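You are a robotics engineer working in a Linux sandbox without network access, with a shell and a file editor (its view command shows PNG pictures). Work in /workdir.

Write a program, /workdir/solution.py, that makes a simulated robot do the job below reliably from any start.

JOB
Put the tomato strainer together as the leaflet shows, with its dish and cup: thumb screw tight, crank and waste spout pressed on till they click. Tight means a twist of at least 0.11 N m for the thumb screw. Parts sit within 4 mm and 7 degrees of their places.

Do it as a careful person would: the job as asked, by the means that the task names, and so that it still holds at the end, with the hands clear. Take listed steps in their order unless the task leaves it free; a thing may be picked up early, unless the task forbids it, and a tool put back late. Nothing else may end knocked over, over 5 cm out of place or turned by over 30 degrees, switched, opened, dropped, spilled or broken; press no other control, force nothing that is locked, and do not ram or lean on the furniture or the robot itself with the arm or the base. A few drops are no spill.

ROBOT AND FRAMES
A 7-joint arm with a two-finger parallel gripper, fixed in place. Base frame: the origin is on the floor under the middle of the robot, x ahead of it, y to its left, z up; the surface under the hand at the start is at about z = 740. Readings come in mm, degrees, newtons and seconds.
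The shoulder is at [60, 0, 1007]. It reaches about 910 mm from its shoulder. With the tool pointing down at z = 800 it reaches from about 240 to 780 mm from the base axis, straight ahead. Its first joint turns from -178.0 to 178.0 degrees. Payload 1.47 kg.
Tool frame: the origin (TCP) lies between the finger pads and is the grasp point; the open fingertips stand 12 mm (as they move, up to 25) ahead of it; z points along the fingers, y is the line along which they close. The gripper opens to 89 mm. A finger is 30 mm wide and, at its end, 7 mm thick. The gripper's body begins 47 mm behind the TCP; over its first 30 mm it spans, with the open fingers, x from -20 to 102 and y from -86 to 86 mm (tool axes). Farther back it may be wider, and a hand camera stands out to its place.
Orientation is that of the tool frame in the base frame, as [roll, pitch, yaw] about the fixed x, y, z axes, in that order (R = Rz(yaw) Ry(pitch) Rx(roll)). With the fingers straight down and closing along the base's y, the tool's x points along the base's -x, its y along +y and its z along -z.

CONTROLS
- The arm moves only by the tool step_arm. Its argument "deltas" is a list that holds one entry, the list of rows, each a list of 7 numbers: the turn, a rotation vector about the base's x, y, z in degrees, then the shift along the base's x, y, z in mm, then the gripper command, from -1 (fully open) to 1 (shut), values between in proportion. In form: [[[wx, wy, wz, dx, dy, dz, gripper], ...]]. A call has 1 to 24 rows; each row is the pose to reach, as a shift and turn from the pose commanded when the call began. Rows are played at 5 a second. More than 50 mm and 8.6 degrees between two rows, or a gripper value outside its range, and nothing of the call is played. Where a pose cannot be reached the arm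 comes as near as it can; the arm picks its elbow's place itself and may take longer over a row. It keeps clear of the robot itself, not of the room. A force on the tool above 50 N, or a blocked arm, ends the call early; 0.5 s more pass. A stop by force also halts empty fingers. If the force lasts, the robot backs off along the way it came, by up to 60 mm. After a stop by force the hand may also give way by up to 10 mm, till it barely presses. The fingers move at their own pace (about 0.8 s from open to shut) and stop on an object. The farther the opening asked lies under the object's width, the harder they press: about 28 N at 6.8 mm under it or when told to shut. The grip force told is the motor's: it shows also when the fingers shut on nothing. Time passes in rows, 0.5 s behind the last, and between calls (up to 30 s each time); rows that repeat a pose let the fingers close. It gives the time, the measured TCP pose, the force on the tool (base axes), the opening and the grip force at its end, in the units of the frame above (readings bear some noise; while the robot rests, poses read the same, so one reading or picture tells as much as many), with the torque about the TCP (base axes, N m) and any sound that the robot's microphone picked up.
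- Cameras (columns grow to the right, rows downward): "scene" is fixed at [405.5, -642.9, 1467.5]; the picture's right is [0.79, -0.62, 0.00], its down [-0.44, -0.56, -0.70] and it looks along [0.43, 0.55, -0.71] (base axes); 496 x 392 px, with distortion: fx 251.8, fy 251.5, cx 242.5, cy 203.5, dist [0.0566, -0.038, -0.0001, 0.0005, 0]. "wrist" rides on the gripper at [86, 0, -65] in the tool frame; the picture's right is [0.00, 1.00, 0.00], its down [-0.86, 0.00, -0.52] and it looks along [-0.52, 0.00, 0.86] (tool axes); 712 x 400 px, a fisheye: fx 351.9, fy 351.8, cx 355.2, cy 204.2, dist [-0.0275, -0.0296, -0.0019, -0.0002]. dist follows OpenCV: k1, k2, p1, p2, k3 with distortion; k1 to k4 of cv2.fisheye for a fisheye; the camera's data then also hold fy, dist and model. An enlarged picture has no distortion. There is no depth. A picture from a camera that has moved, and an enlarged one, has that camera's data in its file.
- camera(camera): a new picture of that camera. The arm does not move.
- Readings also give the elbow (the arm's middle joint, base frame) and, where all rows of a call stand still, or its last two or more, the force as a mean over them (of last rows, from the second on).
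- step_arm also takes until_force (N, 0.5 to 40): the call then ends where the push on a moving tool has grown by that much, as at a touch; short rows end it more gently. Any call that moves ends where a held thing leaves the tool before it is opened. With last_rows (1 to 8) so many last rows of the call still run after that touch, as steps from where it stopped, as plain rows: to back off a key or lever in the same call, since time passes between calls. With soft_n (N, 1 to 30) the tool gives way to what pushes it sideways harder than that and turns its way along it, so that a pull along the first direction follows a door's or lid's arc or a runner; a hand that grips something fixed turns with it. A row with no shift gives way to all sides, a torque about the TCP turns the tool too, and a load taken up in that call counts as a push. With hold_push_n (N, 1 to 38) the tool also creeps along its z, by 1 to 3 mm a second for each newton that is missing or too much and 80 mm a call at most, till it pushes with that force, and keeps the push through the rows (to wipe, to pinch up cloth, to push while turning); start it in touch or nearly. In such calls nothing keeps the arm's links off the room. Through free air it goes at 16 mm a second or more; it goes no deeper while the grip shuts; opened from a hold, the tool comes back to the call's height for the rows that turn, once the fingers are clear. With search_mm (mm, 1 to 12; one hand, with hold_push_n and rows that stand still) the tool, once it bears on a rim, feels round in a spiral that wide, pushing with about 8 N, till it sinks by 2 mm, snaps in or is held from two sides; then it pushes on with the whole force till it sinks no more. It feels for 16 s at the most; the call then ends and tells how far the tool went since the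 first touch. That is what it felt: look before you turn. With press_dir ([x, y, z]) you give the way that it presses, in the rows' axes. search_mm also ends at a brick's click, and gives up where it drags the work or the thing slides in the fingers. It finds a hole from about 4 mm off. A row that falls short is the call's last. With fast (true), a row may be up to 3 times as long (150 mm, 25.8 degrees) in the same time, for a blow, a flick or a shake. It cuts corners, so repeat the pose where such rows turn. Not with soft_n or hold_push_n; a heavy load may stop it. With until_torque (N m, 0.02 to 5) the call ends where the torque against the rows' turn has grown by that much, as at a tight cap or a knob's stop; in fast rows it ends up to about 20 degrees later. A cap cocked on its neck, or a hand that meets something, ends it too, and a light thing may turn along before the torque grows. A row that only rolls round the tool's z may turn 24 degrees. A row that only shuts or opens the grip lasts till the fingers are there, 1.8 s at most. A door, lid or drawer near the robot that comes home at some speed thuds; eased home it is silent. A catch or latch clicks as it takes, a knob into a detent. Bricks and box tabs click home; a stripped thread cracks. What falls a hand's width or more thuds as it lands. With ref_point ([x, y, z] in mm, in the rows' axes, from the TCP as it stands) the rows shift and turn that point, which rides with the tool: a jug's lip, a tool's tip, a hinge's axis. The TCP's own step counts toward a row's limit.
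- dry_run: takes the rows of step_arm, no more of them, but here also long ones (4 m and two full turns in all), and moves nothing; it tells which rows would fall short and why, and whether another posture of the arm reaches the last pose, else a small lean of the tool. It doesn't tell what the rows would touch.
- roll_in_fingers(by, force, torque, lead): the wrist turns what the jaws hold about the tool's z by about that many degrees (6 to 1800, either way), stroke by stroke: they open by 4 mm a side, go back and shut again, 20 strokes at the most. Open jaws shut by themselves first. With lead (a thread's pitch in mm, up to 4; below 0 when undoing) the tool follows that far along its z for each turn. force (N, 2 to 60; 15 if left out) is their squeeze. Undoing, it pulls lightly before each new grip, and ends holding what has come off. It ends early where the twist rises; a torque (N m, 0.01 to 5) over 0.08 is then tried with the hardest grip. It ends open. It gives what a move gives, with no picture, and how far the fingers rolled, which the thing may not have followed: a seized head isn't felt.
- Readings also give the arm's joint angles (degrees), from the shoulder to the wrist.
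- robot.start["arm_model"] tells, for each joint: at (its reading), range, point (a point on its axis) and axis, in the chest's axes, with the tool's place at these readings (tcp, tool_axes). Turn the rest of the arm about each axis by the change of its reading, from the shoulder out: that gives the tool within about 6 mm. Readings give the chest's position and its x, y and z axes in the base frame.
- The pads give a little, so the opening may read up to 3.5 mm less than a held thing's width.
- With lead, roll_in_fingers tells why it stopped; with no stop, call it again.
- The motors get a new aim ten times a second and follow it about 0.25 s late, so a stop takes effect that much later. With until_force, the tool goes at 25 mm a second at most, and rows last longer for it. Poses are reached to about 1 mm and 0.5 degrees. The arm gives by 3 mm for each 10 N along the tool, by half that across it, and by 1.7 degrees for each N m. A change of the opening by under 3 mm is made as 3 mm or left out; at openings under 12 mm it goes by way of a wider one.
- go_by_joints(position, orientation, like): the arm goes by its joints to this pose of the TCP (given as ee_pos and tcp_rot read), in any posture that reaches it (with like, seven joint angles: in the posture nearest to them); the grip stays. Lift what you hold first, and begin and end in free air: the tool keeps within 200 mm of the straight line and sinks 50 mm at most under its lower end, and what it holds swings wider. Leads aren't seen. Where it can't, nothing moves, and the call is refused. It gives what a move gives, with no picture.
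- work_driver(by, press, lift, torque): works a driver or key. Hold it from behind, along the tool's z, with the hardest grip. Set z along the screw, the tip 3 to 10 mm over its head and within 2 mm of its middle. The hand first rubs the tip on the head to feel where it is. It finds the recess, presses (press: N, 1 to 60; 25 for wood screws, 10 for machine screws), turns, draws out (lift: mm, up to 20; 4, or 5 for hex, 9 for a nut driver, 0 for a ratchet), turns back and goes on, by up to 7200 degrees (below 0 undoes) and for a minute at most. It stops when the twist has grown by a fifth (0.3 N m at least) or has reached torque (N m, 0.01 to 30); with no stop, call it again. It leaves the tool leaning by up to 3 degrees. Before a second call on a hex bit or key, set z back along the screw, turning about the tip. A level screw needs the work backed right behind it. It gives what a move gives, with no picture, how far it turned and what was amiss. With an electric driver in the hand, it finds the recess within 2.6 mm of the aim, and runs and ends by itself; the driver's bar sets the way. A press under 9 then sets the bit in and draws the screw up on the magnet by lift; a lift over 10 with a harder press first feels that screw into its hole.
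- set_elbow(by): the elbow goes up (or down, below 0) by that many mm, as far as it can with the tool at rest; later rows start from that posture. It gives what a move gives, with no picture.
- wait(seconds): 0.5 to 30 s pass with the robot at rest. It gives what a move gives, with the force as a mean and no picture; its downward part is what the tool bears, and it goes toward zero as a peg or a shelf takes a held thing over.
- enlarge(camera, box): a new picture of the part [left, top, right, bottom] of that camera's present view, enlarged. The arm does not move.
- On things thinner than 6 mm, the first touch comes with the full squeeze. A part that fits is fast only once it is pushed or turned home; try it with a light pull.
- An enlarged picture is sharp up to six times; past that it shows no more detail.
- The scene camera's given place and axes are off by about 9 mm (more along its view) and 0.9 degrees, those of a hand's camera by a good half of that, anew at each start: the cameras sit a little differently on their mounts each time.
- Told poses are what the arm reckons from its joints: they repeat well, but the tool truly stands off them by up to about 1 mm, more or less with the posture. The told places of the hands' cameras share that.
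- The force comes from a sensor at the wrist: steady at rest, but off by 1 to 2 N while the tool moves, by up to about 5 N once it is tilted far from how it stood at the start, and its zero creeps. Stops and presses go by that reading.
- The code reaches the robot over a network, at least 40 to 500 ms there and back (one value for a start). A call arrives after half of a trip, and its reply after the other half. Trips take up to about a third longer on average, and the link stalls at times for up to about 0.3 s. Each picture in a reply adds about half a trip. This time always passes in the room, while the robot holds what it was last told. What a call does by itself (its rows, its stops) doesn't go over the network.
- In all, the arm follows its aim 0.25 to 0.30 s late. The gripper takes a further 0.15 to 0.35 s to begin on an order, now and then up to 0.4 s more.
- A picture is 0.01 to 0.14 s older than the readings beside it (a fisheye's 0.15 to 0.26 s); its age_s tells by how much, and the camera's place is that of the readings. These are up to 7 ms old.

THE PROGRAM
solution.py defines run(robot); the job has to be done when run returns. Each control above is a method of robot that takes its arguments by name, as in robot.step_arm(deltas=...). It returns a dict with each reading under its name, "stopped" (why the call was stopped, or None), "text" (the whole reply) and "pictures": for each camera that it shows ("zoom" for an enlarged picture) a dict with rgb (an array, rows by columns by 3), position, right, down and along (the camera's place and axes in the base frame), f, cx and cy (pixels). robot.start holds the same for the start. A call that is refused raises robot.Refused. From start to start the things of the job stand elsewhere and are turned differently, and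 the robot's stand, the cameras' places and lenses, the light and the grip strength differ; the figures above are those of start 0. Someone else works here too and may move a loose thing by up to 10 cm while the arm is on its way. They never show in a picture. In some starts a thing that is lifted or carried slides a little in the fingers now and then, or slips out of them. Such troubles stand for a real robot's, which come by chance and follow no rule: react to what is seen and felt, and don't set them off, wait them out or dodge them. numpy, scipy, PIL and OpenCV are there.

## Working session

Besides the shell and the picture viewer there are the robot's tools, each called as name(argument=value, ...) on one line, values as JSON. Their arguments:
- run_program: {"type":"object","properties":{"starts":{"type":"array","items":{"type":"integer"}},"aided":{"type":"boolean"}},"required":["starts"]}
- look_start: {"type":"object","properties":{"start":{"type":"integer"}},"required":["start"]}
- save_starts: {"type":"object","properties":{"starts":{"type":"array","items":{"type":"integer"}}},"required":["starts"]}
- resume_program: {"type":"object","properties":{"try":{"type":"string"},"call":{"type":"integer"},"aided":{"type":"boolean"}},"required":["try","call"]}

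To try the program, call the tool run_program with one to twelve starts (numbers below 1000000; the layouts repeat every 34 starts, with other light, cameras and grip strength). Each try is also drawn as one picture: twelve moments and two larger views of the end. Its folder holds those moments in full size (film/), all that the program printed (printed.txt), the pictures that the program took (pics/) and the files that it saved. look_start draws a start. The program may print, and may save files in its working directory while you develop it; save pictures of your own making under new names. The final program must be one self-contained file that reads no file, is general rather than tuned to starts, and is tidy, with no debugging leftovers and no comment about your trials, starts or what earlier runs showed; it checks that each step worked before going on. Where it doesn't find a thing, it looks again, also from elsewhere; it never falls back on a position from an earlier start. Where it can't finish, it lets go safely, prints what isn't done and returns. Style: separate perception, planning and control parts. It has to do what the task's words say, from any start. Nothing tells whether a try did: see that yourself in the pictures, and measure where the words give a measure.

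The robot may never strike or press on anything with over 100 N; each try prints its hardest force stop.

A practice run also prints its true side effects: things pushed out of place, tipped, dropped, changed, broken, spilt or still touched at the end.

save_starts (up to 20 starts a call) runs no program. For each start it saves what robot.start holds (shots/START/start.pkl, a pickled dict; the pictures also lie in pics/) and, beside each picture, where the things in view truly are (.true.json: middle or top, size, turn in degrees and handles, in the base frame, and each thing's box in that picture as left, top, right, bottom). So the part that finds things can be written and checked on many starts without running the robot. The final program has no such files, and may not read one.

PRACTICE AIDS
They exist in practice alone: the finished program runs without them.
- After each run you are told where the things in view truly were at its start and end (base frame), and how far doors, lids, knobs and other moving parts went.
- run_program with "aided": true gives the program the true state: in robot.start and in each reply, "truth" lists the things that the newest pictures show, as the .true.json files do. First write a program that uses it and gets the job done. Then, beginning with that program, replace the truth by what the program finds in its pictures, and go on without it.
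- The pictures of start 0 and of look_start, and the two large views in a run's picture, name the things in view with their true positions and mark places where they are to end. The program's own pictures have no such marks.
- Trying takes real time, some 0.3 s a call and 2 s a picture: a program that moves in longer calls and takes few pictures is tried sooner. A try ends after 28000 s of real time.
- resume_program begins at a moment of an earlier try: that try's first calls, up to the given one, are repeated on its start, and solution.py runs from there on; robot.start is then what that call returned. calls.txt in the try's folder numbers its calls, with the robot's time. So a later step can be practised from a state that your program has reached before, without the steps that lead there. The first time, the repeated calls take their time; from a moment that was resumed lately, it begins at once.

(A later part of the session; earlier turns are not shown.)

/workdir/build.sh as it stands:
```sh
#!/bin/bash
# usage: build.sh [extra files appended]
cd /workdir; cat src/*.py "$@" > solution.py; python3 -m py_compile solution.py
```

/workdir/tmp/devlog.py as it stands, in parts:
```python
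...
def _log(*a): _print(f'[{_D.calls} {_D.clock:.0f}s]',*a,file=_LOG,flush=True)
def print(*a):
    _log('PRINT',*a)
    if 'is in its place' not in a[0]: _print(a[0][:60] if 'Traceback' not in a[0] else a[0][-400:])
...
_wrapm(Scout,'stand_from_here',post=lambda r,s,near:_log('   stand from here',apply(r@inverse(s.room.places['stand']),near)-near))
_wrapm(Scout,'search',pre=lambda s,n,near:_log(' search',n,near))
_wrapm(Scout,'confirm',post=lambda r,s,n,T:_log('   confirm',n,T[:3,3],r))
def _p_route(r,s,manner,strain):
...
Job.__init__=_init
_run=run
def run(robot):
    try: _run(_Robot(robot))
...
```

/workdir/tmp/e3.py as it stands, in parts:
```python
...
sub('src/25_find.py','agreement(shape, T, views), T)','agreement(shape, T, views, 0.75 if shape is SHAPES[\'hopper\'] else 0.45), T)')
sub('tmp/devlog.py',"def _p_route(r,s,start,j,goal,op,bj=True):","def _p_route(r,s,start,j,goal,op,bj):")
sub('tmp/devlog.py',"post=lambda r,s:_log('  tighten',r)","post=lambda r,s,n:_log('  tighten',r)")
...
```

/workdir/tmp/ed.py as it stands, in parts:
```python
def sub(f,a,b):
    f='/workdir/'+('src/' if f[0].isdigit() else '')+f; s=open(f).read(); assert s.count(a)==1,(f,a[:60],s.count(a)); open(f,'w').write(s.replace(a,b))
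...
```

```bash
cd /workdir && cat src/40_arm.py src/45_eyes.py src/50_hand.py
```

```text
# =============================================================================
# Control: the arm
# =============================================================================

class Arm:
    """Moves the tool, and keeps the newest readings and what has been heard."""
    ROWS = 24

    def __init__(self, robot):
        self.robot, self.reading = robot, robot.start
        self.opening = FULL_OPENING
        self.heard = ''

    def note(self, reply):
        self.reading = reply
        self.heard += ' '.join(line for line in reply['text'].splitlines() if 'heard' in line)
        return reply['stopped']

    @property
    def tool(self):
        axes = Rotation.from_euler('xyz', self.reading['tcp_rot'], degrees=True).as_matrix()
        return pose(self.reading['ee_pos'], axes)

    @property
    def joints(self):
        return np.array(self.reading['joint angles'], float)

    @property
    def gap(self):
        return float(self.reading['finger_gap'])

    @property
    def force(self):
        return np.array(self.reading['ft_force'], float)

    @property
    def is_holding(self):
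        return self.gap > 1.2 and self.reading['finger_force'] > 1.2

    @property
    def heard_click(self):
        return 'snap' in self.heard or 'click' in self.heard

    def rest(self, seconds=0.5):
        self.note(self.robot.wait(seconds=seconds))

    def follow(self, poses, **options):
        """Goes through the poses, five a second.  Returns why it stopped early, or None."""
        command = float(np.clip(1 - 2 * self.opening / FULL_OPENING, -1, 1))
        before = self.force
        for first in range(0, len(poses), self.ROWS):
            if norm(self.force - before) > options.get('until_force', np.inf):
                return 'the push has grown'
            start = self.tool
            rows = [[*rotvec(T[:3, :3] @ start[:3, :3].T), *(T[:3, 3] - start[:3, 3]), command]
                    for T in poses[first:first + self.ROWS]]
            stopped = self.note(self.robot.step_arm(deltas=[np.round(rows, 4).tolist()], **options))
            if stopped:
                return stopped
        return None

    def move(self, *targets, stride=30.0, **options):
        return self.follow(path_through([self.tool, *targets], stride), **options)

    def shift(self, shift, stride=20.0, **options):
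        return self.move(shifted(self.tool, shift), stride=stride, **options)

    def settle(self, *targets):
        """Goes to a near pose as exactly as the arm can, and comes to rest."""
        return self.follow(path_through([self.tool, *targets], 15) + [targets[-1]] * 2)

    def swing(self, target, joints):
        return self.note(self.robot.go_by_joints(position=target[:3, 3].tolist(),
                                                 orientation=roll_pitch_yaw(target[:3, :3]), like=joints.tolist()))

    def grip(self, opening):
        self.opening = opening
        self.follow([self.tool] * 3)

    def roll(self, degrees, torque, pitch):
        """Screws in what lies between the fingers.  Returns why it stopped, or None; it ends open."""
        stopped = self.note(self.robot.roll_in_fingers(by=degrees, force=15, torque=torque, lead=pitch))
        self.opening = max(self.gap, 36)
        return stopped


# =============================================================================
# Control: the hand's camera
# =============================================================================

class Eyes:
    """Takes pictures with the hand's camera."""
    SIZE = np.array([712, 400])

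    def __init__(self, arm, room):
        self.arm, self.room = arm, room
        self.lens = arm.robot.start['pictures']['wrist']
        told = pose(self.lens['position'], axes_from(self.lens['along'], self.lens['right']))
        self.told_mount = self.mount = inverse(arm.tool) @ told
        self.tone = None

    def lens_here(self):
        return View(self.lens, self.arm.tool, self.mount)

    def view(self, picture):
        axes = axes_from(picture['along'], picture['right']) @ self.told_mount[:3, :3].T
        tool = pose(self.arm.tool[:3, 3], axes)
        return View(picture, tool, self.mount, [(hand_shape(self.arm.gap), tool)])

    def tell_colours(self, views):
        if self.tone is None:
            self.tone = table_tone(views)
        for view in views:
            view.colours = colour_map(view, self.tone, view.covers[0][0])
        return views

    def wide(self):
        self.arm.rest()
        return self.view(self.arm.robot.camera(camera='wrist')['pictures']['wrist'])

    def close(self, name, points, margin=14.0):
        """An enlarged picture of some points of a thing, with a margin (mm) round them."""
        self.arm.rest()
        lens = self.lens_here()
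        pixels = np.clip(lens.project(points), 0, self.SIZE)
        side = np.ptp(pixels, axis=0).max() + 2 * margin * lens.scale_at(points.mean(0))
        half = np.clip(side, 120, self.SIZE[1]) / 2
        middle = np.clip((pixels.min(0) + pixels.max(0)) / 2, half, self.SIZE - half)
        box = [int(round(v)) for v in (*(middle - half), *(middle + half))]
        view = self.view(self.arm.robot.enlarge(camera='wrist', box=box)['pictures']['zoom'])
        things = {other: T for other, T in self.room.places.items() if other in SEATS or other == 'stand'}
        if self.room.load:
            things[self.room.load[0]] = view.tool @ self.room.load[1]
        sample = points[::len(points) // 150 + 1]
        view.covers += [(SHAPES[other], T) for other, T in things.items()
                        if other != name and SHAPES[other].hides(T, sample, view.eye).any()]
        return view


# =============================================================================
# Control: getting about, and finding things
# =============================================================================

class Mishap(Exception):
    """Something went wrong that another try may put right."""


class Missing(Mishap):
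    """A part isn't where it was thought to be; last is that pose."""

    def __init__(self, what, last):
        super().__init__(what)
        self.last = last


class Slipped(Missing):
    """A part has left the fingers."""


class Hemmed(Mishap):
    """A part can't be gripped as long as another lies where it does."""

    def __init__(self, name, other):
        super().__init__(f'the {other} keeps the hand from the {name}')
        self.other = other


class Scout:
    """Takes the hand about the table, and keeps the room's places true."""
    SURVEY = ((600, -280), (550, -30), (640, 200), (560, 460))
    FARTHER = ((430, 130), (760, 330), (480, 620), (430, -330), (740, -60), (720, 560), (640, -470))
    FIXTURES = ('stand', 'leaflet', 'rest', 'block')
    BY_SIZE = ('hopper', 'dish', 'cup', 'auger', 'screen', 'plunger', 'spout', 'crank', 'bushing', 'screw')
    AGREED = 0.47

    def __init__(self, arm, room):
        self.arm, self.room = arm, room
        self.eyes, self.planner = Eyes(arm, room), Planner(room)
        self.chance = np.random.default_rng(0)

    def check_load(self):
        if self.room.load and not self.arm.is_holding:
            name, held = self.room.load
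            self.room.load = None
            raise Slipped(f'the {name} slipped out of the fingers', self.arm.tool @ held)

    def go(self, goal):
        """Goes to a tool pose by a clear way; with a load, if it can, by straight lines."""
        arm, room = self.arm, self.room
        if goal is None or best_posture(goal) is None:
            raise Mishap('no pose of the hand is in reach and clear')
        if not room.load and abs(arm.gap - arm.opening) > 4:
            arm.grip(arm.opening)
        manners = (Router.line, Router.curve, Router.swing)[::1 if room.load else -1]
        for strain, manner in product((45, 60, np.inf), manners):
            legs = Router(room, arm.tool, arm.joints, goal, arm.gap, self.chance).way(manner, strain)
            with suppress(arm.robot.Refused):
                if legs and all(self.go_along(*leg) for leg in legs):
                    return
        raise Mishap('the arm finds no way')

    def go_along(self, poses, joints, by_joints):
        """Goes one leg of a way.  Returns whether the arm has arrived as foreseen."""
        arm, target = self.arm, poses[-1]
        stopped = arm.swing(target, joints) if by_joints else arm.move(*poses)
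        self.check_load()
        if stopped:
            raise Mishap(f'the arm was stopped on its way: {stopped}')
        return is_near(arm.tool, target, 6, 4) and np.abs(arm.joints - joints).max() < 30

    def face(self, target, distance, facing=None, lean=31.0):
        self.go(self.planner.vantage(self.eyes.mount, target, distance, facing, lean))

    def overlook(self, spot, distance=460):
        self.face(np.array([*spot[:2], TABLE]), distance, facing=heading(spot) / 3)
        return self.eyes.wide()

    def survey(self):
        """Finds the stand, the parts and the things that are in the way."""
        places = self.room.places
        views = []
        for count, spot in enumerate(self.SURVEY + self.FARTHER, 1):
            views.append(self.overlook(spot))
            if count >= len(self.SURVEY):
                self.spot_all(('stand',), self.eyes.tell_colours(views))
            if 'stand' in places:
                break
        else:
            raise Mishap('the strainer\'s stand is not to be seen')
        self.spot_all(self.FIXTURES[1:] + ('hopper', 'dish', 'cup', 'plunger'), views)
        self.calibrate()
        for view in views:
            view.camera = view.tool @ self.eyes.mount
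        self.room.table = table_outline(views)
        self.spot_all(self.FIXTURES[1:] + self.BY_SIZE, views)

    def spot_all(self, names, views):
        """Notes the rough places of things that lie as they were laid out."""
        for name in names:
            found = Search(name, views, self.room.places).candidates(
                attitudes(name)[:1], lambda point: name in self.FIXTURES or (
                    self.room.is_over('rest', point, 10) if name in CRADLED else self.room.may_lie_at(point)))
            if found and found[0][0] > 0.1:
                self.room.places[name] = found[0][1]
                if name in CRADLED:
                    self.lay_along_rest(name)

    def lay_along_rest(self, name):
        """A cradled part lies along the drying rest, the way round that it goes in."""
        places = self.room.places
        along = places['rest'][:3, 0]
        along = along * np.sign(along @ (places['stand'] @ SEATS[name].home)[:3, 2])
        places[name] = turned(places[name], Z * (heading(along) - heading(places[name][:3, 2])), self.room.centre(name))

    def calibrate(self):
        """Measures the stand's place, and the camera's seat on the hand, from several sides."""
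        stand, views, seen = self.room.places['stand'], [], []
        ahead = heading(stand[:3, 1])
        for target, distance, facing, lean in (((-10, 0, 110), 260, 90, 10), ((20, 0, 120), 230, 0, 0),
                                               ((90, 0, 30), 400, 0, 31), ((30, 0, 120), 260, 0, 55),
                                               ((50, 0, 110), 250, -90, 0)):
            self.face(apply(stand, target), distance, ahead + facing, lean)
            points = STAND.points if distance > 300 else STAND.points[STAND.points[:, 0] < 100]
            view = self.eyes.close('stand', apply(stand, points))
            rough = Search('stand', self.eyes.tell_colours([view]), {}).climb(stand)[1]
            seen.append(fit_pose(STAND, rough, [view], (6, 6, 6, 1, 1, 2), reaches=(6, 4, 2, 1)))
            views.append(view)
        self.room.places['stand'], self.eyes.mount = fit_stand_and_mount(seen, self.eyes.mount, views)

    def stand_from_here(self, near):
        """The stand's pose as this posture of the arm has it, seen round a point."""
        stand = self.room.places['stand']
        points = apply(stand, part_skin('stand'))
        distances = np.linalg.norm(points - near, axis=1)
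        view = self.eyes.close('stand', points[distances < distances.min() + 70])
        T = fit_pose(STAND, stand, [view], (0.8, 0.8, 0.8, 0.03, 0.03, 0.05), pose(near), reaches=(2, 1, 0.6))
        return T if agreement(STAND, T, [view]) > 0.55 else stand

    def sees(self, name):
        """Whether the whole of a thing lies within the picture from here."""
        lens = self.eyes.lens_here()
        return lens.holds(lens.project(apply(self.room.places[name], SHAPES[name].points)), 5).mean() > 0.8

    def picture_of(self, name, place=None):
        place = self.room.places[name] if place is None else place
        return self.eyes.close(name, apply(place, SHAPES[name].points))

    def inspect(self, name):
        """Measures the place of a loose part that is in view."""
        view = self.picture_of(name)
        quality, T = sight_lying(name, self.room.places[name], [view])
        if quality < self.AGREED + 0.15:
            rough = Search(name, self.eyes.tell_colours([view]), self.room.places).climb(self.room.places[name])[1]
            quality, T = best_first([(quality, T), sight_lying(name, rough, [view])])[0]
        if quality < self.AGREED:
            raise Missing(f'the {name} is not where it was', self.room.places[name])
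        self.room.places[name] = T

    def inspect_load(self):
        """Measures how the part sits in the fingers.  Returns how well the picture agrees, or 0 if it doesn't."""
        name, held = self.room.load
        view = self.picture_of(name, self.arm.tool @ held)
        self.check_load()
        quality, held = sight_held(name, held, view)
        if quality < self.AGREED:
            return 0.0
        self.room.load = name, held
        return quality

    def search(self, name, last, likely):
        """Looks for a lost part: at some likely poses, then round the last one, then all over the table."""
        room, near = self.room, apply(last, SHAPES[name].centre)
        self.arm.opening = FULL_OPENING
        self.arm.rest(1.5)
        if likely and self.confirm(name, likely[0], likely):
            return
        for spot in [near] + sorted(self.SURVEY + self.FARTHER, key=lambda spot: norm(near[:2] - spot)):
            with suppress(Mishap):
                search = Search(name, self.eyes.tell_colours([self.overlook(spot, 400)]), room.places)
                tried = []
                for score, T in search.candidates(attitudes(name), room.may_lie_at):
                    centre = apply(T, SHAPES[name].centre)
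                    if score > 0.15 and len(tried) < 2 and all(norm(centre - other) > 50 for other in tried):
                        tried.append(centre)
                        if self.confirm(name, T, likely):
                            return
        raise Mishap(f'the {name} is not to be seen')

    def confirm(self, name, rough, likely):
        """Looks at a place from three sides, and notes the part's pose if it is there."""
        shape, views = SHAPES[name], []
        centre = apply(rough, shape.centre)
        with self.room.supposing(name, rough):
            for side in (-90, 0, 90):
                with suppress(Mishap):
                    self.face(centre, 150 + 1.3 * shape.radius, heading(centre) + side, 0)
                    views.append(self.eyes.close(name, apply(rough, shape.points), margin=30))
        if views:
            search = Search(name, self.eyes.tell_colours(views), self.room.places)
            quality, T = sight_anyhow(name, search.guesses_round(rough, attitudes(name)) + likely, views)
            if quality > self.AGREED + 0.1:
                self.room.places[name] = T
        return name in self.room.places
```

```bash
cd /workdir && cat src/60_job.py
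```

```text
# =============================================================================
# Control: handling the parts
# =============================================================================

class Fitter:
    """Takes parts up and fits them."""
    # Sideways shifts (mm) for the tries at a seat.
    NUDGES = ((0, 0), (0, 0), (1.3, 0), (-1.3, 0), (0, 1.3), (0, -1.3))

    def __init__(self, robot):
        self.arm, self.room = Arm(robot), Room()
        self.scout = Scout(self.arm, self.room)
        self.planner = self.scout.planner
        self.grip = None
        self.clicked = set()

    def home(self, name, stand=None):
        """Where a part belongs.  The spout follows the screen, which hangs a little in the barrel."""
        places = self.room.places
        home = places['stand'] @ SEATS[name].home
        if name == 'spout':
            home = places['screen'] @ pose(Z * apply(inverse(places['screen']), home[:3, 3])[2])
        return home if stand is None else stand @ inverse(places['stand']) @ home

    def way_out(self, name):
        return self.room.places['stand'][:3, :3] @ SEATS[name].out

    def offsets(self, name, T):
        """How far a pose stands out of the part's seat, how far to its side, and its tilt from it."""
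        home, out = self.home(name), self.way_out(name)
        shift = apply(T, SEATS[name].borne) - apply(home, SEATS[name].borne)
        tilt = angle_between(T[:3, 2], home[:3, 2])
        if name == 'dish':
            tilt = max(tilt, min(angle_between(T[:3, 0], side * home[:3, 0]) for side in (1, -1)))
        return shift @ out, norm(shift - (shift @ out) * out), tilt

    def is_on_its_way(self, name, T):
        """Whether a part at T is in its seat's mouth, so that it can only move along the way in."""
        out, aside, tilt = self.offsets(name, T)
        return abs(SEATS[name].out[2]) < 0.5 and out < SEATS[name].lead - 8 and aside < 8 and tilt < 12

    def find(self, name, last):
        """Looks for a lost part.  One that was last on its way in may have stayed there, or gone home."""
        out, aside, _ = self.offsets(name, last)
        self.scout.search(name, last, [last, self.home(name)] if aside < 15 and out < SEATS[name].lead + 5 else [])

    def take(self, name):
        """Grips a part, and lifts it unless it is in its seat's mouth."""
        arm, room = self.arm, self.room
        self.planner.seat_costs.clear()
        tool = None
        for _ in range(4):
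            previous = tool
            _, plan = self.planner.grasp(name, room.places[name], self.home(name), near=previous)
            if plan is None:
                loose = [other for other in room.places if other in SEATS and other != name and not self.is_home(other)]
                other = self.planner.hindrance(name, self.home(name), loose)
                raise Hemmed(name, other) if other else Missing(f'there is no way to grip the {name}', room.places[name])
            grip, tool = plan
            if previous is not None and is_near(tool, previous, 20, 20):
                break
            arm.opening = grip.opening
            self.scout.go(shifted(tool, Z * HOVER))
            self.scout.inspect(name)
        arm.opening = grip.opening
        arm.settle(shifted(tool, Z * (HOVER - 15)))
        arm.follow(path_through([arm.tool, shifted(tool, Z * 8)], 5) + path_through([shifted(tool, Z * 8), tool], 2),
                   until_force=4)
        if is_near(arm.tool, tool, 3.5, 5):
            arm.grip(grip.squeeze)
        if not arm.is_holding or abs(arm.gap - grip.width) > 6:
            arm.grip(grip.opening)
            arm.shift(Z * HOVER)
            self.planner.failed_grasps.append(tool)
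            raise Missing(f'the fingers missed the {name}', room.places[name])
        place = room.places.pop(name)
        room.load = name, shifted(inverse(arm.tool) @ place, -Y * (inverse(arm.tool) @ tool)[1, 3])
        self.grip = grip
        self.clicked.discard(name)
        if not self.is_on_its_way(name, place):
            arm.shift(Z * (30 if arm.tool[2, 3] < CRADLE or name not in CRADLED else 45), stride=12)

    def let_go(self):
        """Opens the fingers and takes them away upwards."""
        name, held = self.room.load
        self.room.places[name], self.room.load = self.arm.tool @ held, None
        self.arm.grip(self.grip.release)
        self.arm.shift(Z * HOVER, stride=15)

    def lay_aside(self):
        """Puts the held part on the table, so that it can be gripped in a better way."""
        name, held = self.room.load
        tool = self.planner.laying(name, held, self.arm.tool[:3, 3], self.home(name), self.grip.opening)
        self.scout.go(None if tool is None else shifted(tool, Z * 40))
        self.arm.move(shifted(tool, Z * 12), stride=4, until_force=3)
        self.arm.move(shifted(tool, -Z * 6), stride=1.2, until_force=2.5)
        self.scout.check_load()
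        self.let_go()

    def seating(self, name, stand=None, near=None):
        return self.planner.seating(name, self.room.load[1], self.home(name, stand), self.grip.release, near,
                                    least=0.3, bend=34)[1]

    def insert(self, name):
        """Brings the held part to its seat and pushes it home.  Returns whether it got there."""
        arm, scout, seat, out = self.arm, self.scout, SEATS[name], self.way_out(name)
        quality = scout.inspect_load()
        if self.is_on_its_way(name, arm.tool @ self.room.load[1]):
            arm.shift(out * (seat.lead - self.offsets(name, arm.tool @ self.room.load[1])[0]), stride=4, until_force=20)
            arm.shift(above(out))
        tool = self.seating(name)
        if tool is None or not quality or self.grip.makeshift:
            return False
        scout.go(shifted(tool, out * seat.lead + above(out)))
        stand = scout.stand_from_here(apply(self.home(name), seat.borne))
        across_way = axes_from(out, stand[:3, 1])[:, :2]
        for nudge in self.NUDGES:
            for _ in range(3):
                tool = self.seating(name, stand, near=tool)
                if tool is not None:
                    arm.settle(shifted(tool, out * seat.lead))
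                    held = self.room.load[1]
                    quality = scout.inspect_load()
                if tool is None or not quality:
                    arm.shift(above(out))
                    return False
                if is_near(held, self.room.load[1], 3, 3):
                    break
            tool = shifted(tool @ held @ inverse(self.room.load[1]), across_way @ nudge)
            if self.push_home(name, tool):
                return True
            arm.move(shifted(tool, out * seat.lead), stride=5)
            scout.check_load()
        arm.shift(above(out))
        return False

    def push_home(self, name, tool):
        """Goes along the way in to the tool pose, gently.  Returns whether the part is home, with its click."""
        arm, seat, out = self.arm, SEATS[name], self.way_out(name)
        rows = path_through([arm.tool, shifted(tool, out * seat.lead)], 2)
        for (start, _), (end, stride) in zip(seat.legs, seat.legs[1:]):
            rows += path_through([shifted(tool, out * start), shifted(tool, out * end)], stride)
        arm.heard = ''
        try:
            arm.follow(rows, until_force=seat.push)
            self.scout.check_load()
            if (arm.tool - tool)[:3, 3] @ out > (6 if seat.snaps else 2.2):
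                return False
            for _ in range(4):
                if seat.snaps and not arm.heard_click and arm.force @ out < 22:
                    arm.shift(-out * 3, stride=1, until_force=12)
            return arm.heard_click or not seat.snaps
        finally:
            if arm.heard_click:
                self.clicked.add(name)

    def is_home(self, name):
        """Whether a part is in its seat.  One that has clicked on hangs from what it sits on, and may sag."""
        out, aside, tilt = self.offsets(name, self.room.places[name])
        return np.hypot(max(out, 0) if name == 'screw' else out, aside) < (6 if SEATS[name].snaps else 3) and tilt < 6

    def look_at_seat(self, name, lean):
        """A picture of a part at the stand, taken from the robot's side."""
        distance = 150 + 1.3 * SHAPES[name].radius
        self.scout.face(self.room.centre(name), distance, heading(self.room.places['stand'][:3, 1]), lean)
        return self.scout.picture_of(name)

    def measure(self, name, views):
        """Notes the place of a part at the stand."""
        quality, T = sight_seated(name, self.room.places[name], views)
        if quality > Scout.AGREED:
            self.room.places[name] = T
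        return quality > Scout.AGREED

    def is_seated(self, name):
        """Looks at a part from here, if in doubt also from other sides, and tells whether it is in its seat."""
        views = [self.scout.picture_of(name)] if self.scout.sees(name) else []
        seen = False
        for lean in (65, 20, None):
            seen = bool(views) and self.measure(name, views)
            if seen and self.is_home(name):
                return True
            if lean:
                views.append(self.look_at_seat(name, lean))
        if not seen:
            raise Missing(f'the {name} has not stayed in its place', self.room.places[name])
        return False

    def tighten_screw(self, name):
        """Screws in the thumb screw that stands in its boss.  Returns whether it is tight."""
        if not self.place(name):
            return False
        arm, scout, home = self.arm, self.scout, self.home('screw')
        start = self.room.places['screw'][2, 3]
        tool = pose((*home[:2, 3], start + 27 + fingertip(24.5)), tool_axes(heading(home[:3, 3])))
        arm.opening = 40
        scout.go(shifted(tool, Z * 40))
        tool = shifted(tool, (self.home('screw', scout.stand_from_here(home[:3, 3])) - home)[:3, 3] * (1, 1, 0))
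        arm.settle(shifted(tool, Z * 25))
        arm.move(tool, stride=3, until_force=4)
        stopped = 'the fingers do not get round it'
        if is_near(arm.tool, tool, 3, 3):
            for degrees in (1440, 1080, 720):
                stopped = arm.roll(degrees, SCREW_TWIST, SCREW_PITCH)
                if stopped:
                    break
        arm.grip(40)
        arm.shift(Z * HOVER)
        self.room.places['screw'] = shifted(home, -Z * SCREW_TRAVEL)
        if not self.measure('screw', [self.look_at_seat('screw', lean) for lean in (90, 50)]):
            raise Missing('the thumb screw is not in its boss', home)
        return 'twist' in (stopped or '') and self.offsets('screw', self.room.places['screw'])[0] < 1.7 - SCREW_TRAVEL

    def hang_crank(self, name):
        """Sets the crank hanging straight down, by closing the fingers loosely round its handle."""
        arm, home = self.arm, self.home(name)
        if angle_between(self.room.places[name][:3, 0], home[:3, 0]) < 2:
            return True
        tool = self.planner.straightening(home)
        if tool is not None:
            arm.opening = 60
            self.scout.go(shifted(tool, Z * 90))
            arm.move(tool, stride=5, until_force=4)
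            if is_near(arm.tool, tool, 4, 4):
                arm.grip(24)
                arm.grip(50)
            arm.shift(Z * 90)
        self.measure(name, [self.look_at_seat(name, 40)])
        return angle_between(self.room.places[name][:3, 0], home[:3, 0]) < 6

    def place(self, name):
        """Gets a part into its seat from wherever it is.  Returns whether it is there."""
        if not self.room.load:
            if self.is_home(name) and (name in self.clicked or not SEATS[name].snaps):
                return True
            if name == 'spout':
                self.measure('screen', [self.look_at_seat('screen', lean) for lean in (75, 20)])
            self.take(name)
        if not self.insert(name):
            self.lay_aside()
            return False
        self.let_go()
        if name == 'crank':
            self.arm.rest(10)
            self.room.places[name] = pose(self.room.places[name][:3, 3], self.home(name)[:3, :3])
        return self.is_seated(name)

    def keep(self, name):
        """Sees to it that a part which was in its seat still is."""
        return (not self.room.load and self.is_home(name) and self.is_seated(name)) or self.place(name)

    def clear_away(self, name):
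        """Moves a part out of the way of the work.  Returns whether it is."""
        if not self.room.load:
            self.take(name)
        self.scout.inspect_load()
        self.lay_aside()
        self.scout.inspect(name)
        return not self.room.is_in_the_way(name)


# =============================================================================
# The job
# =============================================================================

class Job:
    TRIES = 8

    def __init__(self, robot):
        self.fitter = Fitter(robot)
        self.arm, self.room, self.scout = self.fitter.arm, self.fitter.room, self.fitter.scout
        self.done = []
        self.has_slipped = False

    def persist(self, action, name):
        """Does something with a part, trying again after mishaps.  Returns whether it is done."""
        last = self.room.places['stand']
        for _ in range(self.TRIES):
            try:
                if name not in self.room.places and not self.room.load:
                    self.fitter.find(name, last)
                if action(name):
                    return True
            except (Mishap, self.arm.robot.Refused) as mishap:
                print(f'Trying again: {mishap}.')
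                self.has_slipped |= isinstance(mishap, Slipped)
                if isinstance(mishap, Missing):
                    self.room.places.pop(name, None)
                    last = mishap.last
                if isinstance(mishap, Hemmed) and action != self.fitter.clear_away:
                    self.fitter.planner.kept_free.append(self.room.centre(name))
                    if not self.persist(self.fitter.clear_away, mishap.other):
                        return False
        return False

    def steps(self):
        """The leaflet's steps as (action, part), with what has to be moved out of their way or looked at again."""
        fitter = self.fitter
        for name in SEATS:
            for other in ('plunger', 'hopper') if name in ('bushing', 'crank') else ():
                if self.room.is_in_the_way(other):
                    yield fitter.clear_away, other
            yield fitter.tighten_screw if name == 'screw' else fitter.place, name
            if name == 'crank':
                yield fitter.hang_crank, name
            if self.has_slipped:
                self.has_slipped = False
                yield from ((fitter.keep, other) for other in self.done[:2])
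            self.done.append(name)
            print(f'The {name} is in its place.')

    def work(self):
        self.scout.survey()
        for action, name in self.steps():
            if not self.persist(action, name):
                if name in self.done:
                    self.done.remove(name)
                return

    def empty_hand(self):
        if self.room.load:
            self.fitter.lay_aside()

    def withdraw(self):
        """Takes the hand clear; what it still holds is first set down right under it."""
        if self.room.load:
            self.arm.shift(-Z * (self.arm.tool[2, 3] - TABLE), stride=4, until_force=3)
            self.fitter.let_go()
        self.arm.opening = FULL_OPENING
        self.scout.overlook((480, 0), 420)


def run(robot):
    job = Job(robot)
    for part in (job.work, job.empty_hand, job.withdraw):
        try:
            part()
        except Exception as error:  # whatever has gone wrong, the hand is still to be emptied and taken clear
            print(f'Stopped: {error}.')
    left = [name for name in SEATS if name not in job.done]
    print('Not done: ' + ', '.join(left) + '.' if left else 'The strainer is put together.')
```

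```bash
cd /workdir && cat src/20_view.py src/25_find.py; cat tmp/lg.sh tmp/ed.py
```

```text
# =============================================================================
# Perception: pictures, and fitting shapes to their edges
# =============================================================================

class View:
    """A picture of the hand's camera.  mount: the camera in the tool frame; covers: what may hide things."""

    def __init__(self, picture, tool, mount, covers=()):
        self.rgb = np.ascontiguousarray(picture['rgb'])
        self.camera = tool @ mount
        self.focal = np.array([picture['f'], picture.get('fy', picture['f'])])
        self.middle = np.array([picture['cx'], picture['cy']])
        self.fisheye = np.array(picture['dist']) if picture.get('model') == 'fisheye' else None
        self.tool = tool
        self.covers = list(covers)
        self.size = np.array(self.rgb.shape[1::-1])
        lab = cv2.cvtColor(self.rgb.astype(np.float32) / 255, cv2.COLOR_RGB2Lab)
        self.lab = cv2.GaussianBlur(lab * np.float32((1, 1.6, 1.6)), (0, 0), 0.7)

    @property
    def eye(self):
        return self.camera[:3, 3]

    def bend(self, angle):
        return angle * (1 + sum(k * angle ** (2 * i + 2) for i, k in enumerate(self.fisheye)))

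    def project(self, points):
        c = apply(inverse(self.camera), np.atleast_2d(points))
        if self.fisheye is None:
            scale = 1 / np.maximum(c[:, 2], 1e-3)
        else:
            r = np.maximum(np.hypot(c[:, 0], c[:, 1]), 1e-9)
            angle = np.arctan2(r, c[:, 2])
            scale = np.where(angle < 1.3, self.bend(angle), angle) / r
        return self.middle + self.focal * c[:, :2] * scale[:, None]

    def rays(self, pixels):
        xy = (np.atleast_2d(pixels) - self.middle) / self.focal
        if self.fisheye is not None:
            angles = np.linspace(0, 1.3, 200)
            r = np.maximum(np.linalg.norm(xy, axis=1), 1e-9)
            xy = xy * (np.tan(np.interp(r, self.bend(angles), angles)) / r)[:, None]
        return unit(np.column_stack([xy, np.ones(len(xy))])) @ self.camera[:3, :3].T

    def at_height(self, pixels, z):
        """Where the rays of the pixels meet the level z."""
        rays = self.rays(pixels)
        return self.eye + rays * ((z - self.eye[2]) / np.minimum(rays[:, 2], -1e-3))[:, None]

    def holds(self, pixels, margin=0):
        return np.all((pixels >= margin) & (pixels <= self.size - 1 - margin), axis=1)

    def scale_at(self, point):
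        """Pixels to the mm."""
        return self.focal[0] / norm(point - self.eye)


class Matches:
    """The picture's edges that lie nearest to a shape's, within reach (mm)."""
    FAINT, CLEAR = 0.7, 3.0

    def __init__(self, view, shape, T, reach):
        self.view = view
        scale = view.scale_at(apply(T, shape.centre))
        points, tangents = shape.edges(T, view.eye, max(7 / scale, shape.radius / 50))
        pixels = view.project(points)
        along = view.project(points + 0.1 * tangents) - pixels
        keep = view.holds(pixels, 4) & (np.linalg.norm(along, axis=1) > 0.025 * scale)
        self.in_picture = int(keep.sum())
        for cover, place in view.covers:
            if cover is not shape:
                keep[keep] = ~cover.hides(place, points[keep], view.eye)
        self.points = apply(inverse(T), points[keep])
        self.count = int(keep.sum())
        along = unit(along[keep])
        self.normals = along[:, ::-1] * (-1, 1)
        self.span = max(reach * scale, 2.0)
        self.targets, self.weights = pixels[keep], np.zeros(self.count)
        if self.count:
            self.search(along)

    def search(self, along):
        step = max(self.span / 20, 0.5)
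        offsets = np.arange(-int(self.span / step) - 4, int(self.span / step) + 5) * step
        line = self.targets[:, None] + offsets[:, None] * self.normals[:, None]
        profile = np.mean([cv2.remap(self.view.lab, np.float32(line + k * along[:, None]), None, cv2.INTER_LINEAR,
                                     borderMode=cv2.BORDER_REPLICATE) for k in (-3, -1, 1, 3)], axis=0)
        slope = gaussian_filter1d(profile, 1.3, axis=1, order=1, mode='nearest')
        strength = np.linalg.norm(slope, axis=2) / min(step, 1.0)
        before, here, after = strength[:, :-2], strength[:, 1:-1], strength[:, 2:]
        peaks = (here >= before) & (here > after) & (here > self.FAINT) & (np.abs(offsets[1:-1]) <= self.span)
        score = peaks * np.sqrt(here) * np.exp(-(offsets[1:-1] / self.span) ** 2)
        pick = np.arange(self.count), score.argmax(1)
        a, b, c = before[pick], here[pick], after[pick]
        found = offsets[1:-1][pick[1]] + step * np.clip(0.5 * (c - a) / np.maximum(2 * b - a - c, 1e-6), -1, 1)
        self.targets = self.targets + found[:, None] * self.normals
        self.weights = peaks[pick] * np.minimum(b / self.CLEAR, 1.0)

    def errors(self, T):
        return ((self.view.project(apply(T, self.points)) - self.targets) * self.normals).sum(1)

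    def linearised(self, T):
        """Points, errors (pixels), the errors' gradients by the points, and robust weights."""
        points, errors = apply(T, self.points), self.errors(T)
        gradients = np.column_stack([(self.errors(shifted(T, 0.05 * axis)) - errors) / 0.05 for axis in (X, Y, Z)])
        return points, errors, gradients, self.weights / (1 + (errors / max(self.span / 5, 0.7)) ** 2) ** 1.5


def motion_columns(points, gradients, frame):
    """How errors change as the points shift along (mm) and turn about (degrees) a frame's axes."""
    turning = np.cross(points - frame[:3, 3], gradients) * np.pi / 180
    return np.hstack([gradients @ frame[:3, :3], turning @ frame[:3, :3]])


def motion(six):
    return pose(six[:3], rot(six[3:]))


EDGE_NOISE = 2.5  # pixels; generous, since the errors of neighbouring points go together


def fit_pose(shape, guess, views, spread, frame=None, reaches=(4, 2, 1, 0.5)):
    """Refines a pose.  spread: how far the guess may be off along and about the frame's axes."""
    if frame is None:
        frame = pose(apply(guess, shape.centre))
    six, T = np.zeros(6), guess
    prior = np.diag(1 / np.square(spread))
    for reach in reaches:
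        matches = [Matches(view, shape, T, reach) for view in views]
        for _ in range(4):
            H, g = prior.copy(), prior @ six
            for match in matches:
                points, errors, gradients, weights = match.linearised(T)
                J = motion_columns(points, gradients, frame @ pose(six[:3]))
                H += J.T @ (J * weights[:, None]) / EDGE_NOISE ** 2
                g += J.T @ (weights * errors) / EDGE_NOISE ** 2
            six = six - np.linalg.solve(H, g)
            T = frame @ motion(six) @ inverse(frame) @ guess
    return T


def agreement(shape, T, views):
    """Share of the shape's visible edges that the pictures show at their place; each may be shifted a little.

    An edge counts the more, the fewer others tell the same about the pose.  What is all but hidden counts little.
    """
    hits, columns, in_picture = [], [], 0
    for view in views:
        here = fit_pose(shape, T, [view], (0.3, 0.3, 0.3, 0.01, 0.01, 0.01), reaches=(1.2, 0.6)) if len(views) > 1 else T
        match = Matches(view, shape, here, 2 * shape.exact_to)
        points, errors, gradients, _ = match.linearised(here)
        hits.append(match.weights * (np.abs(errors) < max(match.span / 2, 1.2)))
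        columns.append(motion_columns(points, gradients, pose(apply(here, shape.centre))))
        in_picture += match.in_picture
    hits, J = np.concatenate(hits), np.vstack(columns)
    weights = (J @ np.linalg.inv(J.T @ J + np.eye(6)) * J).sum(1) + 6 / max(len(hits), 1)
    return hits @ weights / max(weights.sum(), 1) * min(len(hits) / max(0.2 * in_picture, 30), 1)


def fit_stand_and_mount(seen, mount, views):
    """Fits the stand's pose and the camera's seat on the hand to views, given where each view shows the stand."""
    spread = [50, 50, 0.6, 0.06, 0.06, 20] + [6, 6, 6, 1, 1, 1] + [0.35, 0.35, 0.35, 0.04, 0.04, 0.04] * len(views)
    prior, state = np.diag(1 / np.square(spread)), np.zeros(len(spread))
    T = stand = pose((*seen[0][:2, 3], TABLE), rot(Z * heading(seen[0][:3, 0])))
    for first in (True, False, False):
        matches = [Matches(view, STAND, place if first else T, 0.8) for view, place in zip(views, seen)]
        for _ in range(3):
            H, g = prior.copy(), prior @ state
            for i, match in enumerate(matches):
                points, errors, gradients, weights = match.linearised(T)
                weights = match.weights if first else weights
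                J = np.zeros((len(points), len(state)))
                J[:, :6] = motion_columns(points, gradients, T)
                J[:, 6:12] = J[:, 12 + 6 * i:18 + 6 * i] = -motion_columns(points, gradients, match.view.camera)
                H += J.T @ (J * weights[:, None]) / EDGE_NOISE ** 2
                g += J.T @ (weights * errors) / EDGE_NOISE ** 2
            state = state - np.linalg.solve(H, g)
            T, seat = stand @ motion(state[:6]), mount @ motion(state[6:12])
            for i, view in enumerate(views):
                view.camera = view.tool @ seat @ motion(state[12 + 6 * i:18 + 6 * i])
    return T, seat


# =============================================================================
# Perception: finding things by their colours and outlines
# =============================================================================

COLOURS = ('table', 'wood', 'orange', 'yellow', 'blue', 'black', 'pale', 'hidden')
WOOD, HIDDEN = COLOURS.index('wood'), COLOURS.index('hidden')

# What a pixel of a colour (column) counts where a thing's colour (row) should be seen.
CREDIT = np.array([[0, 0, 0, 0, 0, 0, 0, 0],
                   [-1, 1, 0, 0, 0, 0, 0, 0],
                   [-1, -0.3, 1, -0.3, -0.5, -0.3, -0.5, 0],
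                   [-1, -0.3, 0.5, 1, -0.5, -0.3, -0.5, 0],
                   [-1, -0.7, -0.5, -0.5, 1, 0.3, -0.3, 0],
                   [-1, -0.7, -0.5, -0.5, 0, 1, 0, 0],
                   [-1, -0.7, -0.5, -0.5, -0.5, 0.5, 1, 0]])


def table_tone(views):
    """The logarithm of the table's green, by which colours are told in any light."""
    pixels = np.log(np.vstack([cv2.blur(view.rgb, (3, 3))[::4, ::4].reshape(-1, 3) for view in views]) + 4.0)
    green = (pixels[:, 0] - pixels[:, 1] < -0.1) & (pixels[:, 2] - pixels[:, 1] < -0.03)
    return np.median(pixels[green] if green.any() else pixels, axis=0)


def colour_map(view, tone, hand):
    """Each pixel's colour.  The hand and the room round the table count as hidden."""
    light = np.log(cv2.GaussianBlur(view.rgb.astype(np.float32), (0, 0), 0.8) + 4) - tone
    red, blue, bright = light[..., 0] - light[..., 1], light[..., 2] - light[..., 1], light[..., 1]
    rules = {'yellow': (blue < -0.5) & (red < 0.75), 'orange': red > 0.7, 'blue': blue - red > 0.25,
             'wood': (red > 0.25) & (red - blue > 0.33), 'table': (red + blue < 0.2) & (np.abs(bright + 0.1) < 0.6),
             'black': bright < -0.35}
    colours = np.select(list(rules.values()), [COLOURS.index(c) for c in rules], COLOURS.index('pale')).astype(np.uint8)
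    hidden = (colours == COLOURS.index('black')) & (grown(drawing(hand, view.tool, view), 18) > 0)
    table = cv2.findNonZero(cv2.erode(np.uint8(colours == 0), np.ones((7, 7))))
    if table is not None and view.fisheye is not None:
        room = cv2.fillConvexPoly(np.ones_like(colours), cv2.convexHull(table), 0)
        hidden |= (room > 0) & ((colours != COLOURS.index('orange')) | (bright < -1))
    colours[hidden] = HIDDEN
    return colours


def table_outline(views):
    """The corners of as much of the table top as the views show."""
    points = []
    for view in views:
        _, labels, stats, _ = cv2.connectedComponentsWithStats(cv2.erode(np.uint8(view.colours == 0), np.ones((9, 9))))
        if len(stats) > 1:
            points.append(view.at_height(np.argwhere(labels == 1 + stats[1:, 4].argmax())[::20, ::-1], TABLE))
    points = np.vstack(points)[:, :2]
    return cv2.convexHull(np.float32(points[np.linalg.norm(points, axis=1) < 1300]))


def grown(mask, pixels):
    return cv2.dilate(mask, np.ones((2 * pixels + 1, 2 * pixels + 1), np.uint8))


def paint(shape, T, pixels, size):
    """A picture of a shape's colours (0: none), given where its points fall."""
    canvas = np.zeros(size[::-1], np.uint8)
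    corners = np.split(np.int32(np.clip(pixels, -2000, 3000) * 8), np.cumsum([len(lump) for _, lump in shape.lumps]))
    for i in np.argsort(shape.lump_centres @ T[2, :3]):
        cv2.fillConvexPoly(canvas, cv2.convexHull(corners[i]), COLOURS.index(shape.lumps[i][0]), shift=3)
    return canvas


def drawing(shape, T, view):
    return paint(shape, T, view.project(apply(T, shape.points)), view.size)


class Search:
    """Looks for one thing in some views; what the other known things account for is left out."""

    def __init__(self, name, views, known):
        self.shape, self.views, self.colour = SHAPES[name], views, COLOURS.index(MARKS[name][0])
        self.mark = np.array(MARKS[name][1], float)
        self.maps = []
        for view in views:
            colours = view.colours.copy()
            for other, T in known.items():
                if other != name:
                    drawn = grown(drawing(SHAPES[other], T, view), 7 if other == 'leaflet' else 2)
                    taken = drawn > 0 if other == 'leaflet' else CREDIT[drawn, colours] > 0
                    colours[taken & ((colours != WOOD) | (self.colour == WOOD) | (other == 'leaflet'))] = HIDDEN
            self.maps.append(colours)

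    def score(self, T):
        """Near 1 where the outline at T fills a patch of the right colours in all views."""
        credit = area = 0.0
        for view, colours in zip(self.views, self.maps):
            pixels = view.project(apply(T, self.shape.points))
            band = int(np.clip(0.15 * self.shape.radius * view.scale_at(T[:3, 3]), 3, 12))
            low = np.maximum(pixels.min(0) - band, 0).astype(int)
            high = np.minimum(pixels.max(0) + band + 2, view.size).astype(int)
            if np.any(high - low < 2):
                continue
            drawn, seen = paint(self.shape, T, pixels - low, high - low), colours[low[1]:high[1], low[0]:high[0]]
            around = (grown(np.uint8(drawn == self.colour), band) > 0) & (drawn == 0)
            credit += CREDIT[drawn, seen].sum() - np.sum(around & (seen == self.colour))
            area += np.sum((drawn > 0) * np.where(seen == HIDDEN, 0.15, 1.0))
        return credit / (area + 40)

    def seeds(self, height):
        """Where the middles of patches of the thing's colour would lie at that height."""
        found = []
        for view, colours in zip(self.views, self.maps):
            patch = cv2.morphologyEx(np.uint8(colours == self.colour), cv2.MORPH_CLOSE, np.ones((3, 3)))
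            for erosion in (3, 9, 21):
                _, _, stats, middles = cv2.connectedComponentsWithStats(cv2.erode(patch, np.ones((erosion,) * 2)))
                for stat, middle in zip(stats[1:], middles[1:]):
                    point = view.at_height(middle, height)[0]
                    span = (max(stat[2:4]) + erosion) / view.scale_at(point)
                    if (0.3 < span / self.shape.radius < 4 and norm(point[:2]) < 1150
                            and all(norm(point - other) > 0.25 * self.shape.radius for other in found)):
                        found.append(point)
        return found

    def climb(self, T, free=False):
        """Slides and turns the thing as long as its score grows; if free, also lifts and tilts it."""
        score, step = self.score(T), 0.15 * self.shape.radius
        while step > 0.7:
            turn = np.degrees(step / self.shape.radius)
            tries = [shifted(T, sign * step * axis) for axis in ((X, Y, Z) if free else (X, Y)) for sign in (1, -1)]
            tries += [turned(T, sign * turn * axis, apply(T, self.mark))
                      for axis in ((X, Y, Z) if free else (Z,)) for sign in (1, -1)]
            scores = [self.score(t) for t in tries]
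            if max(scores) > score + 1e-3:
                T, score = tries[int(np.argmax(scores))], max(scores)
            else:
                step /= 2
        return score, T

    def candidates(self, ways, possible=lambda point: True):
        """Scores and poses, the best first.  ways: poses whose place on the table and turn about z are open."""
        tries = []
        for way in ways:
            yaws = (0,) if self.shape.round and abs(way[2, 2]) > 0.99 else range(0, 360, 30)
            for seed in filter(possible, self.seeds(apply(way, self.mark)[2])):
                poses = (turned(way, Z * yaw, (0, 0, 0)) for yaw in yaws)
                poses = (shifted(T, seed - apply(T, self.mark)) for T in poses)
                tries += best_first((self.score(T), T) for T in poses)[:2]
        return best_first(self.climb(T) for _, T in best_first(tries)[:4 + len(ways)])

    def guesses_round(self, rough, ways):
        """The likeliest pose near a rough one for each way to lie, and some that are lifted or tilted."""
        centre = apply(rough, self.shape.centre)
        found = [self.candidates([way], lambda point: norm((point - centre)[:2]) < self.shape.radius + 25) for way in ways]
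        guesses = [rough] + [some[0][1] for some in found if some]
        return guesses + [T for _, T in best_first(self.climb(T, free=True) for T in guesses)[:2]]


def best_first(scored):
    return sorted(scored, key=itemgetter(0), reverse=True)


# =============================================================================
# Perception: where a part is exactly
# =============================================================================

class Squeezed(Shape):
    """A soft thing, narrowed along a direction of the base frame."""

    def __init__(self, shape, direction, share):
        super().__init__(*shape.solids)
        self.direction, self.share = direction, share

    def edges(self, T, eye, spacing):
        points, tangents = super().edges(T, eye, spacing)
        return points - (1 - self.share) * np.outer((points - T[:3, 3]) @ self.direction, self.direction), tangents


def sight(shape, guesses, views, spread, axes, enough):
    """Fits from each guess, narrowly and then widely, till one agrees well enough.  Returns the best agreement and pose."""
    best = 0.0, guesses[0]
    for guess, reaches in product(guesses, ((1.5, 1, 0.7, 0.5), (7, 3.5, 1.7, 0.8, 0.5))):
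        T = fit_pose(shape, guess, views, spread, pose(apply(guess, shape.centre), axes), reaches)
        best = max(best, (agreement(shape, T, views), T), key=itemgetter(0))
        if best[0] > enough:
            break
    return best


def lookalikes(name, T):
    """Poses whose outlines can't be told from T's from afar."""
    if name == 'auger':
        return [T @ pose(axes=rot(Z * spin)) for spin in range(0, 360, 60)]
    if name in ('spout', 'bushing'):
        return [T, turned(T, T[:3, 0] * 180, apply(T, SHAPES[name].centre))]
    return [T]


def level_axes(T):
    return axes_from(Z, T[:3, 2] if abs(T[2, 2]) < 0.9 else X)


def sight_lying(name, guess, views):
    """A part that rests on something, at the guess's height and tilt."""
    spread = (10, 10, 1.8, 0.9, 0.9, 10) if name == 'hopper' else (10, 10, 0.6, 30 if name == 'auger' else 0.5, 0.5, 10)
    return sight(SHAPES[name], lookalikes(name, guess), views, spread, level_axes(guess), enough=1)


def polished(fit, attempt, enough):
    """Tries for a better fit near the last one as long as that helps."""
    for _ in range(5):
        before = fit[0]
        if before < enough:
            fit = best_first([fit, attempt(fit[1])])[0]
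        if fit[0] < before + 0.015:
            break
    return fit


def sight_anyhow(name, guesses, views):
    """A part that may lie in any way."""
    shape, spread = SHAPES[name], (10, 10, 8, 30 if name == 'auger' else 10, 10, 10)

    def attempt(T):
        axes, centre = level_axes(T), apply(T, shape.centre)
        nudged = [T] + [shifted(T, side * step) for step in (*axes.T * 6, T[:3, 2] * 14) for side in (1, -1)]
        nudged += [turned(T, side * 9 * axis, centre) for axis in axes.T[1:] for side in (1, -1)]
        return sight(shape, nudged, views, spread, axes, enough=0.8)

    best = 0.0, guesses[0]
    for fit in best_first(sight_lying(name, T, views) for T in guesses)[:3]:
        if best[0] < 0.65:
            best = best_first([best, polished(fit, attempt, 0.8)])[0]
    return best


def sight_held(name, held, view):
    """A part in the fingers, where it may have slid.  Returns the agreement and its pose in the tool frame."""
    tool, shapes = view.tool, [SHAPES[name]]
    if name == 'bushing':
        shapes = [Squeezed(SHAPES[name], tool[:3, 1], share) for share in (0.92, 0.94, 0.96, 0.98)]
    spread = (4, 0.5, 4, 8 if name == 'auger' else 2, 7, 2)

    def best_of(T, pitches, shifts):
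        guesses = [tool @ turned(pose((x, 0, z)), Y * pitch, (0, 0, 14)) @ inverse(tool) @ T
                   for pitch, x, z in product(pitches, shifts, shifts)]
        fits = [sight(shape, guesses, [view], spread, tool[:3, :3], enough=1) for shape in shapes]
        return max(fits, key=lambda fit: fit[0] - 0.03 * min(norm((fit[1] - T)[:3, 3]), 5))

    fit = best_of(tool @ held, (0,), (0,))
    if fit[0] < 0.65 or not is_near(fit[1], tool @ held, 2, 2.5):
        fit = best_first([(fit[0] + 0.01, fit[1]), best_of(tool @ held, (0, 7, -7, 14, -14), (0, 5, -5))])[0]
        if fit[0] < 0.65:
            fit = best_first([fit, best_of(tool @ held, (23, -23, 35, -35, 50, -50), (0, 6, -6))])[0]
        fit = polished(fit, lambda T: best_of(T, (0, 3.5, -3.5), (0, 2.5, -2.5)), enough=1)
    return fit[0], inverse(tool) @ fit[1]


def sight_seated(name, guess, views):
    """A part in its seat, which leaves it little play but along and about its own z."""
    sideways = 3 if name in ('dish', 'cup', 'plunger') else 1.2
    guesses = [guess @ pose((0, 0, along)) for along in (0, 4, -4, 9, -9)]
    if name == 'crank':
        guesses = [guess @ pose(axes=rot(Z * spin)) for spin in (0, 8, -8, 18, -18, 35, -35, 60, -60, 90, -90)]
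    spread = (12, 12, 3, 2, 2, 12) if name == 'crank' else (sideways, sideways, 4, 2, 2, 12)
    return sight(SHAPES[name], guesses, views, spread, guess[:3, :3], enough=0.85)


#!/bin/bash
# lg.sh run_dir from_call to_call
awk -v a=${2:-0} -v b=${3:-99999} '{c=substr($1,2)+0; if ($1!~/^\[/) c=last; last=c; if (c>=a && c<=b) print}' /workdir/runs/$1/log.txt | sed -E 's/ \(true [^)]*\)//; s/ +/ /g; s/\[ /[/g; s/\.([] ])/\1/g; s/stopped in row/row/' | cut -c1-${W:-150}
def sub(f,a,b):
    f='/workdir/'+('src/' if f[0].isdigit() else '')+f; s=open(f).read(); assert s.count(a)==1,(f,a[:60],s.count(a)); open(f,'w').write(s.replace(a,b))
def between(f,a,b,new):
    f='/workdir/'+('src/' if f[0].isdigit() else '')+f; s=open(f).read(); i=s.index(a); j=s.index(b,i+1) if b else len(s); open(f,'w').write(s[:i]+new+s[j:])
```

```bash
cd /workdir/tmp && python3 - <<'E'
from ed import *
sub('tmp/devlog.py',"pre=lambda s,n,near:_log(' search',n,near))","pre=lambda s,n,last,likely:_log(' search',n,last[:3,3],len(likely)))")
sub('tmp/devlog.py',"post=lambda r,s,n,T:_log('   confirm',n,T[:3,3],r))","post=lambda r,s,n,T,likely:_log('   confirm',n,T[:3,3],r))")
sub('tmp/devlog.py',"_run=run\n","""def _traced(name):
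    f=getattr(Job,name)
    def g(s):
        try: return f(s)
        except Mishap: raise
        except Exception: print('Traceback '+_tb.format_exc()[-900:]); raise
    g.__name__=name; setattr(Job,name,g)
for _n in ('work','empty_hand','withdraw'): _traced(_n)
_run=run
""")
E
cd .. && ./build.sh tmp/devlog.py
```

```text
(no output)
```

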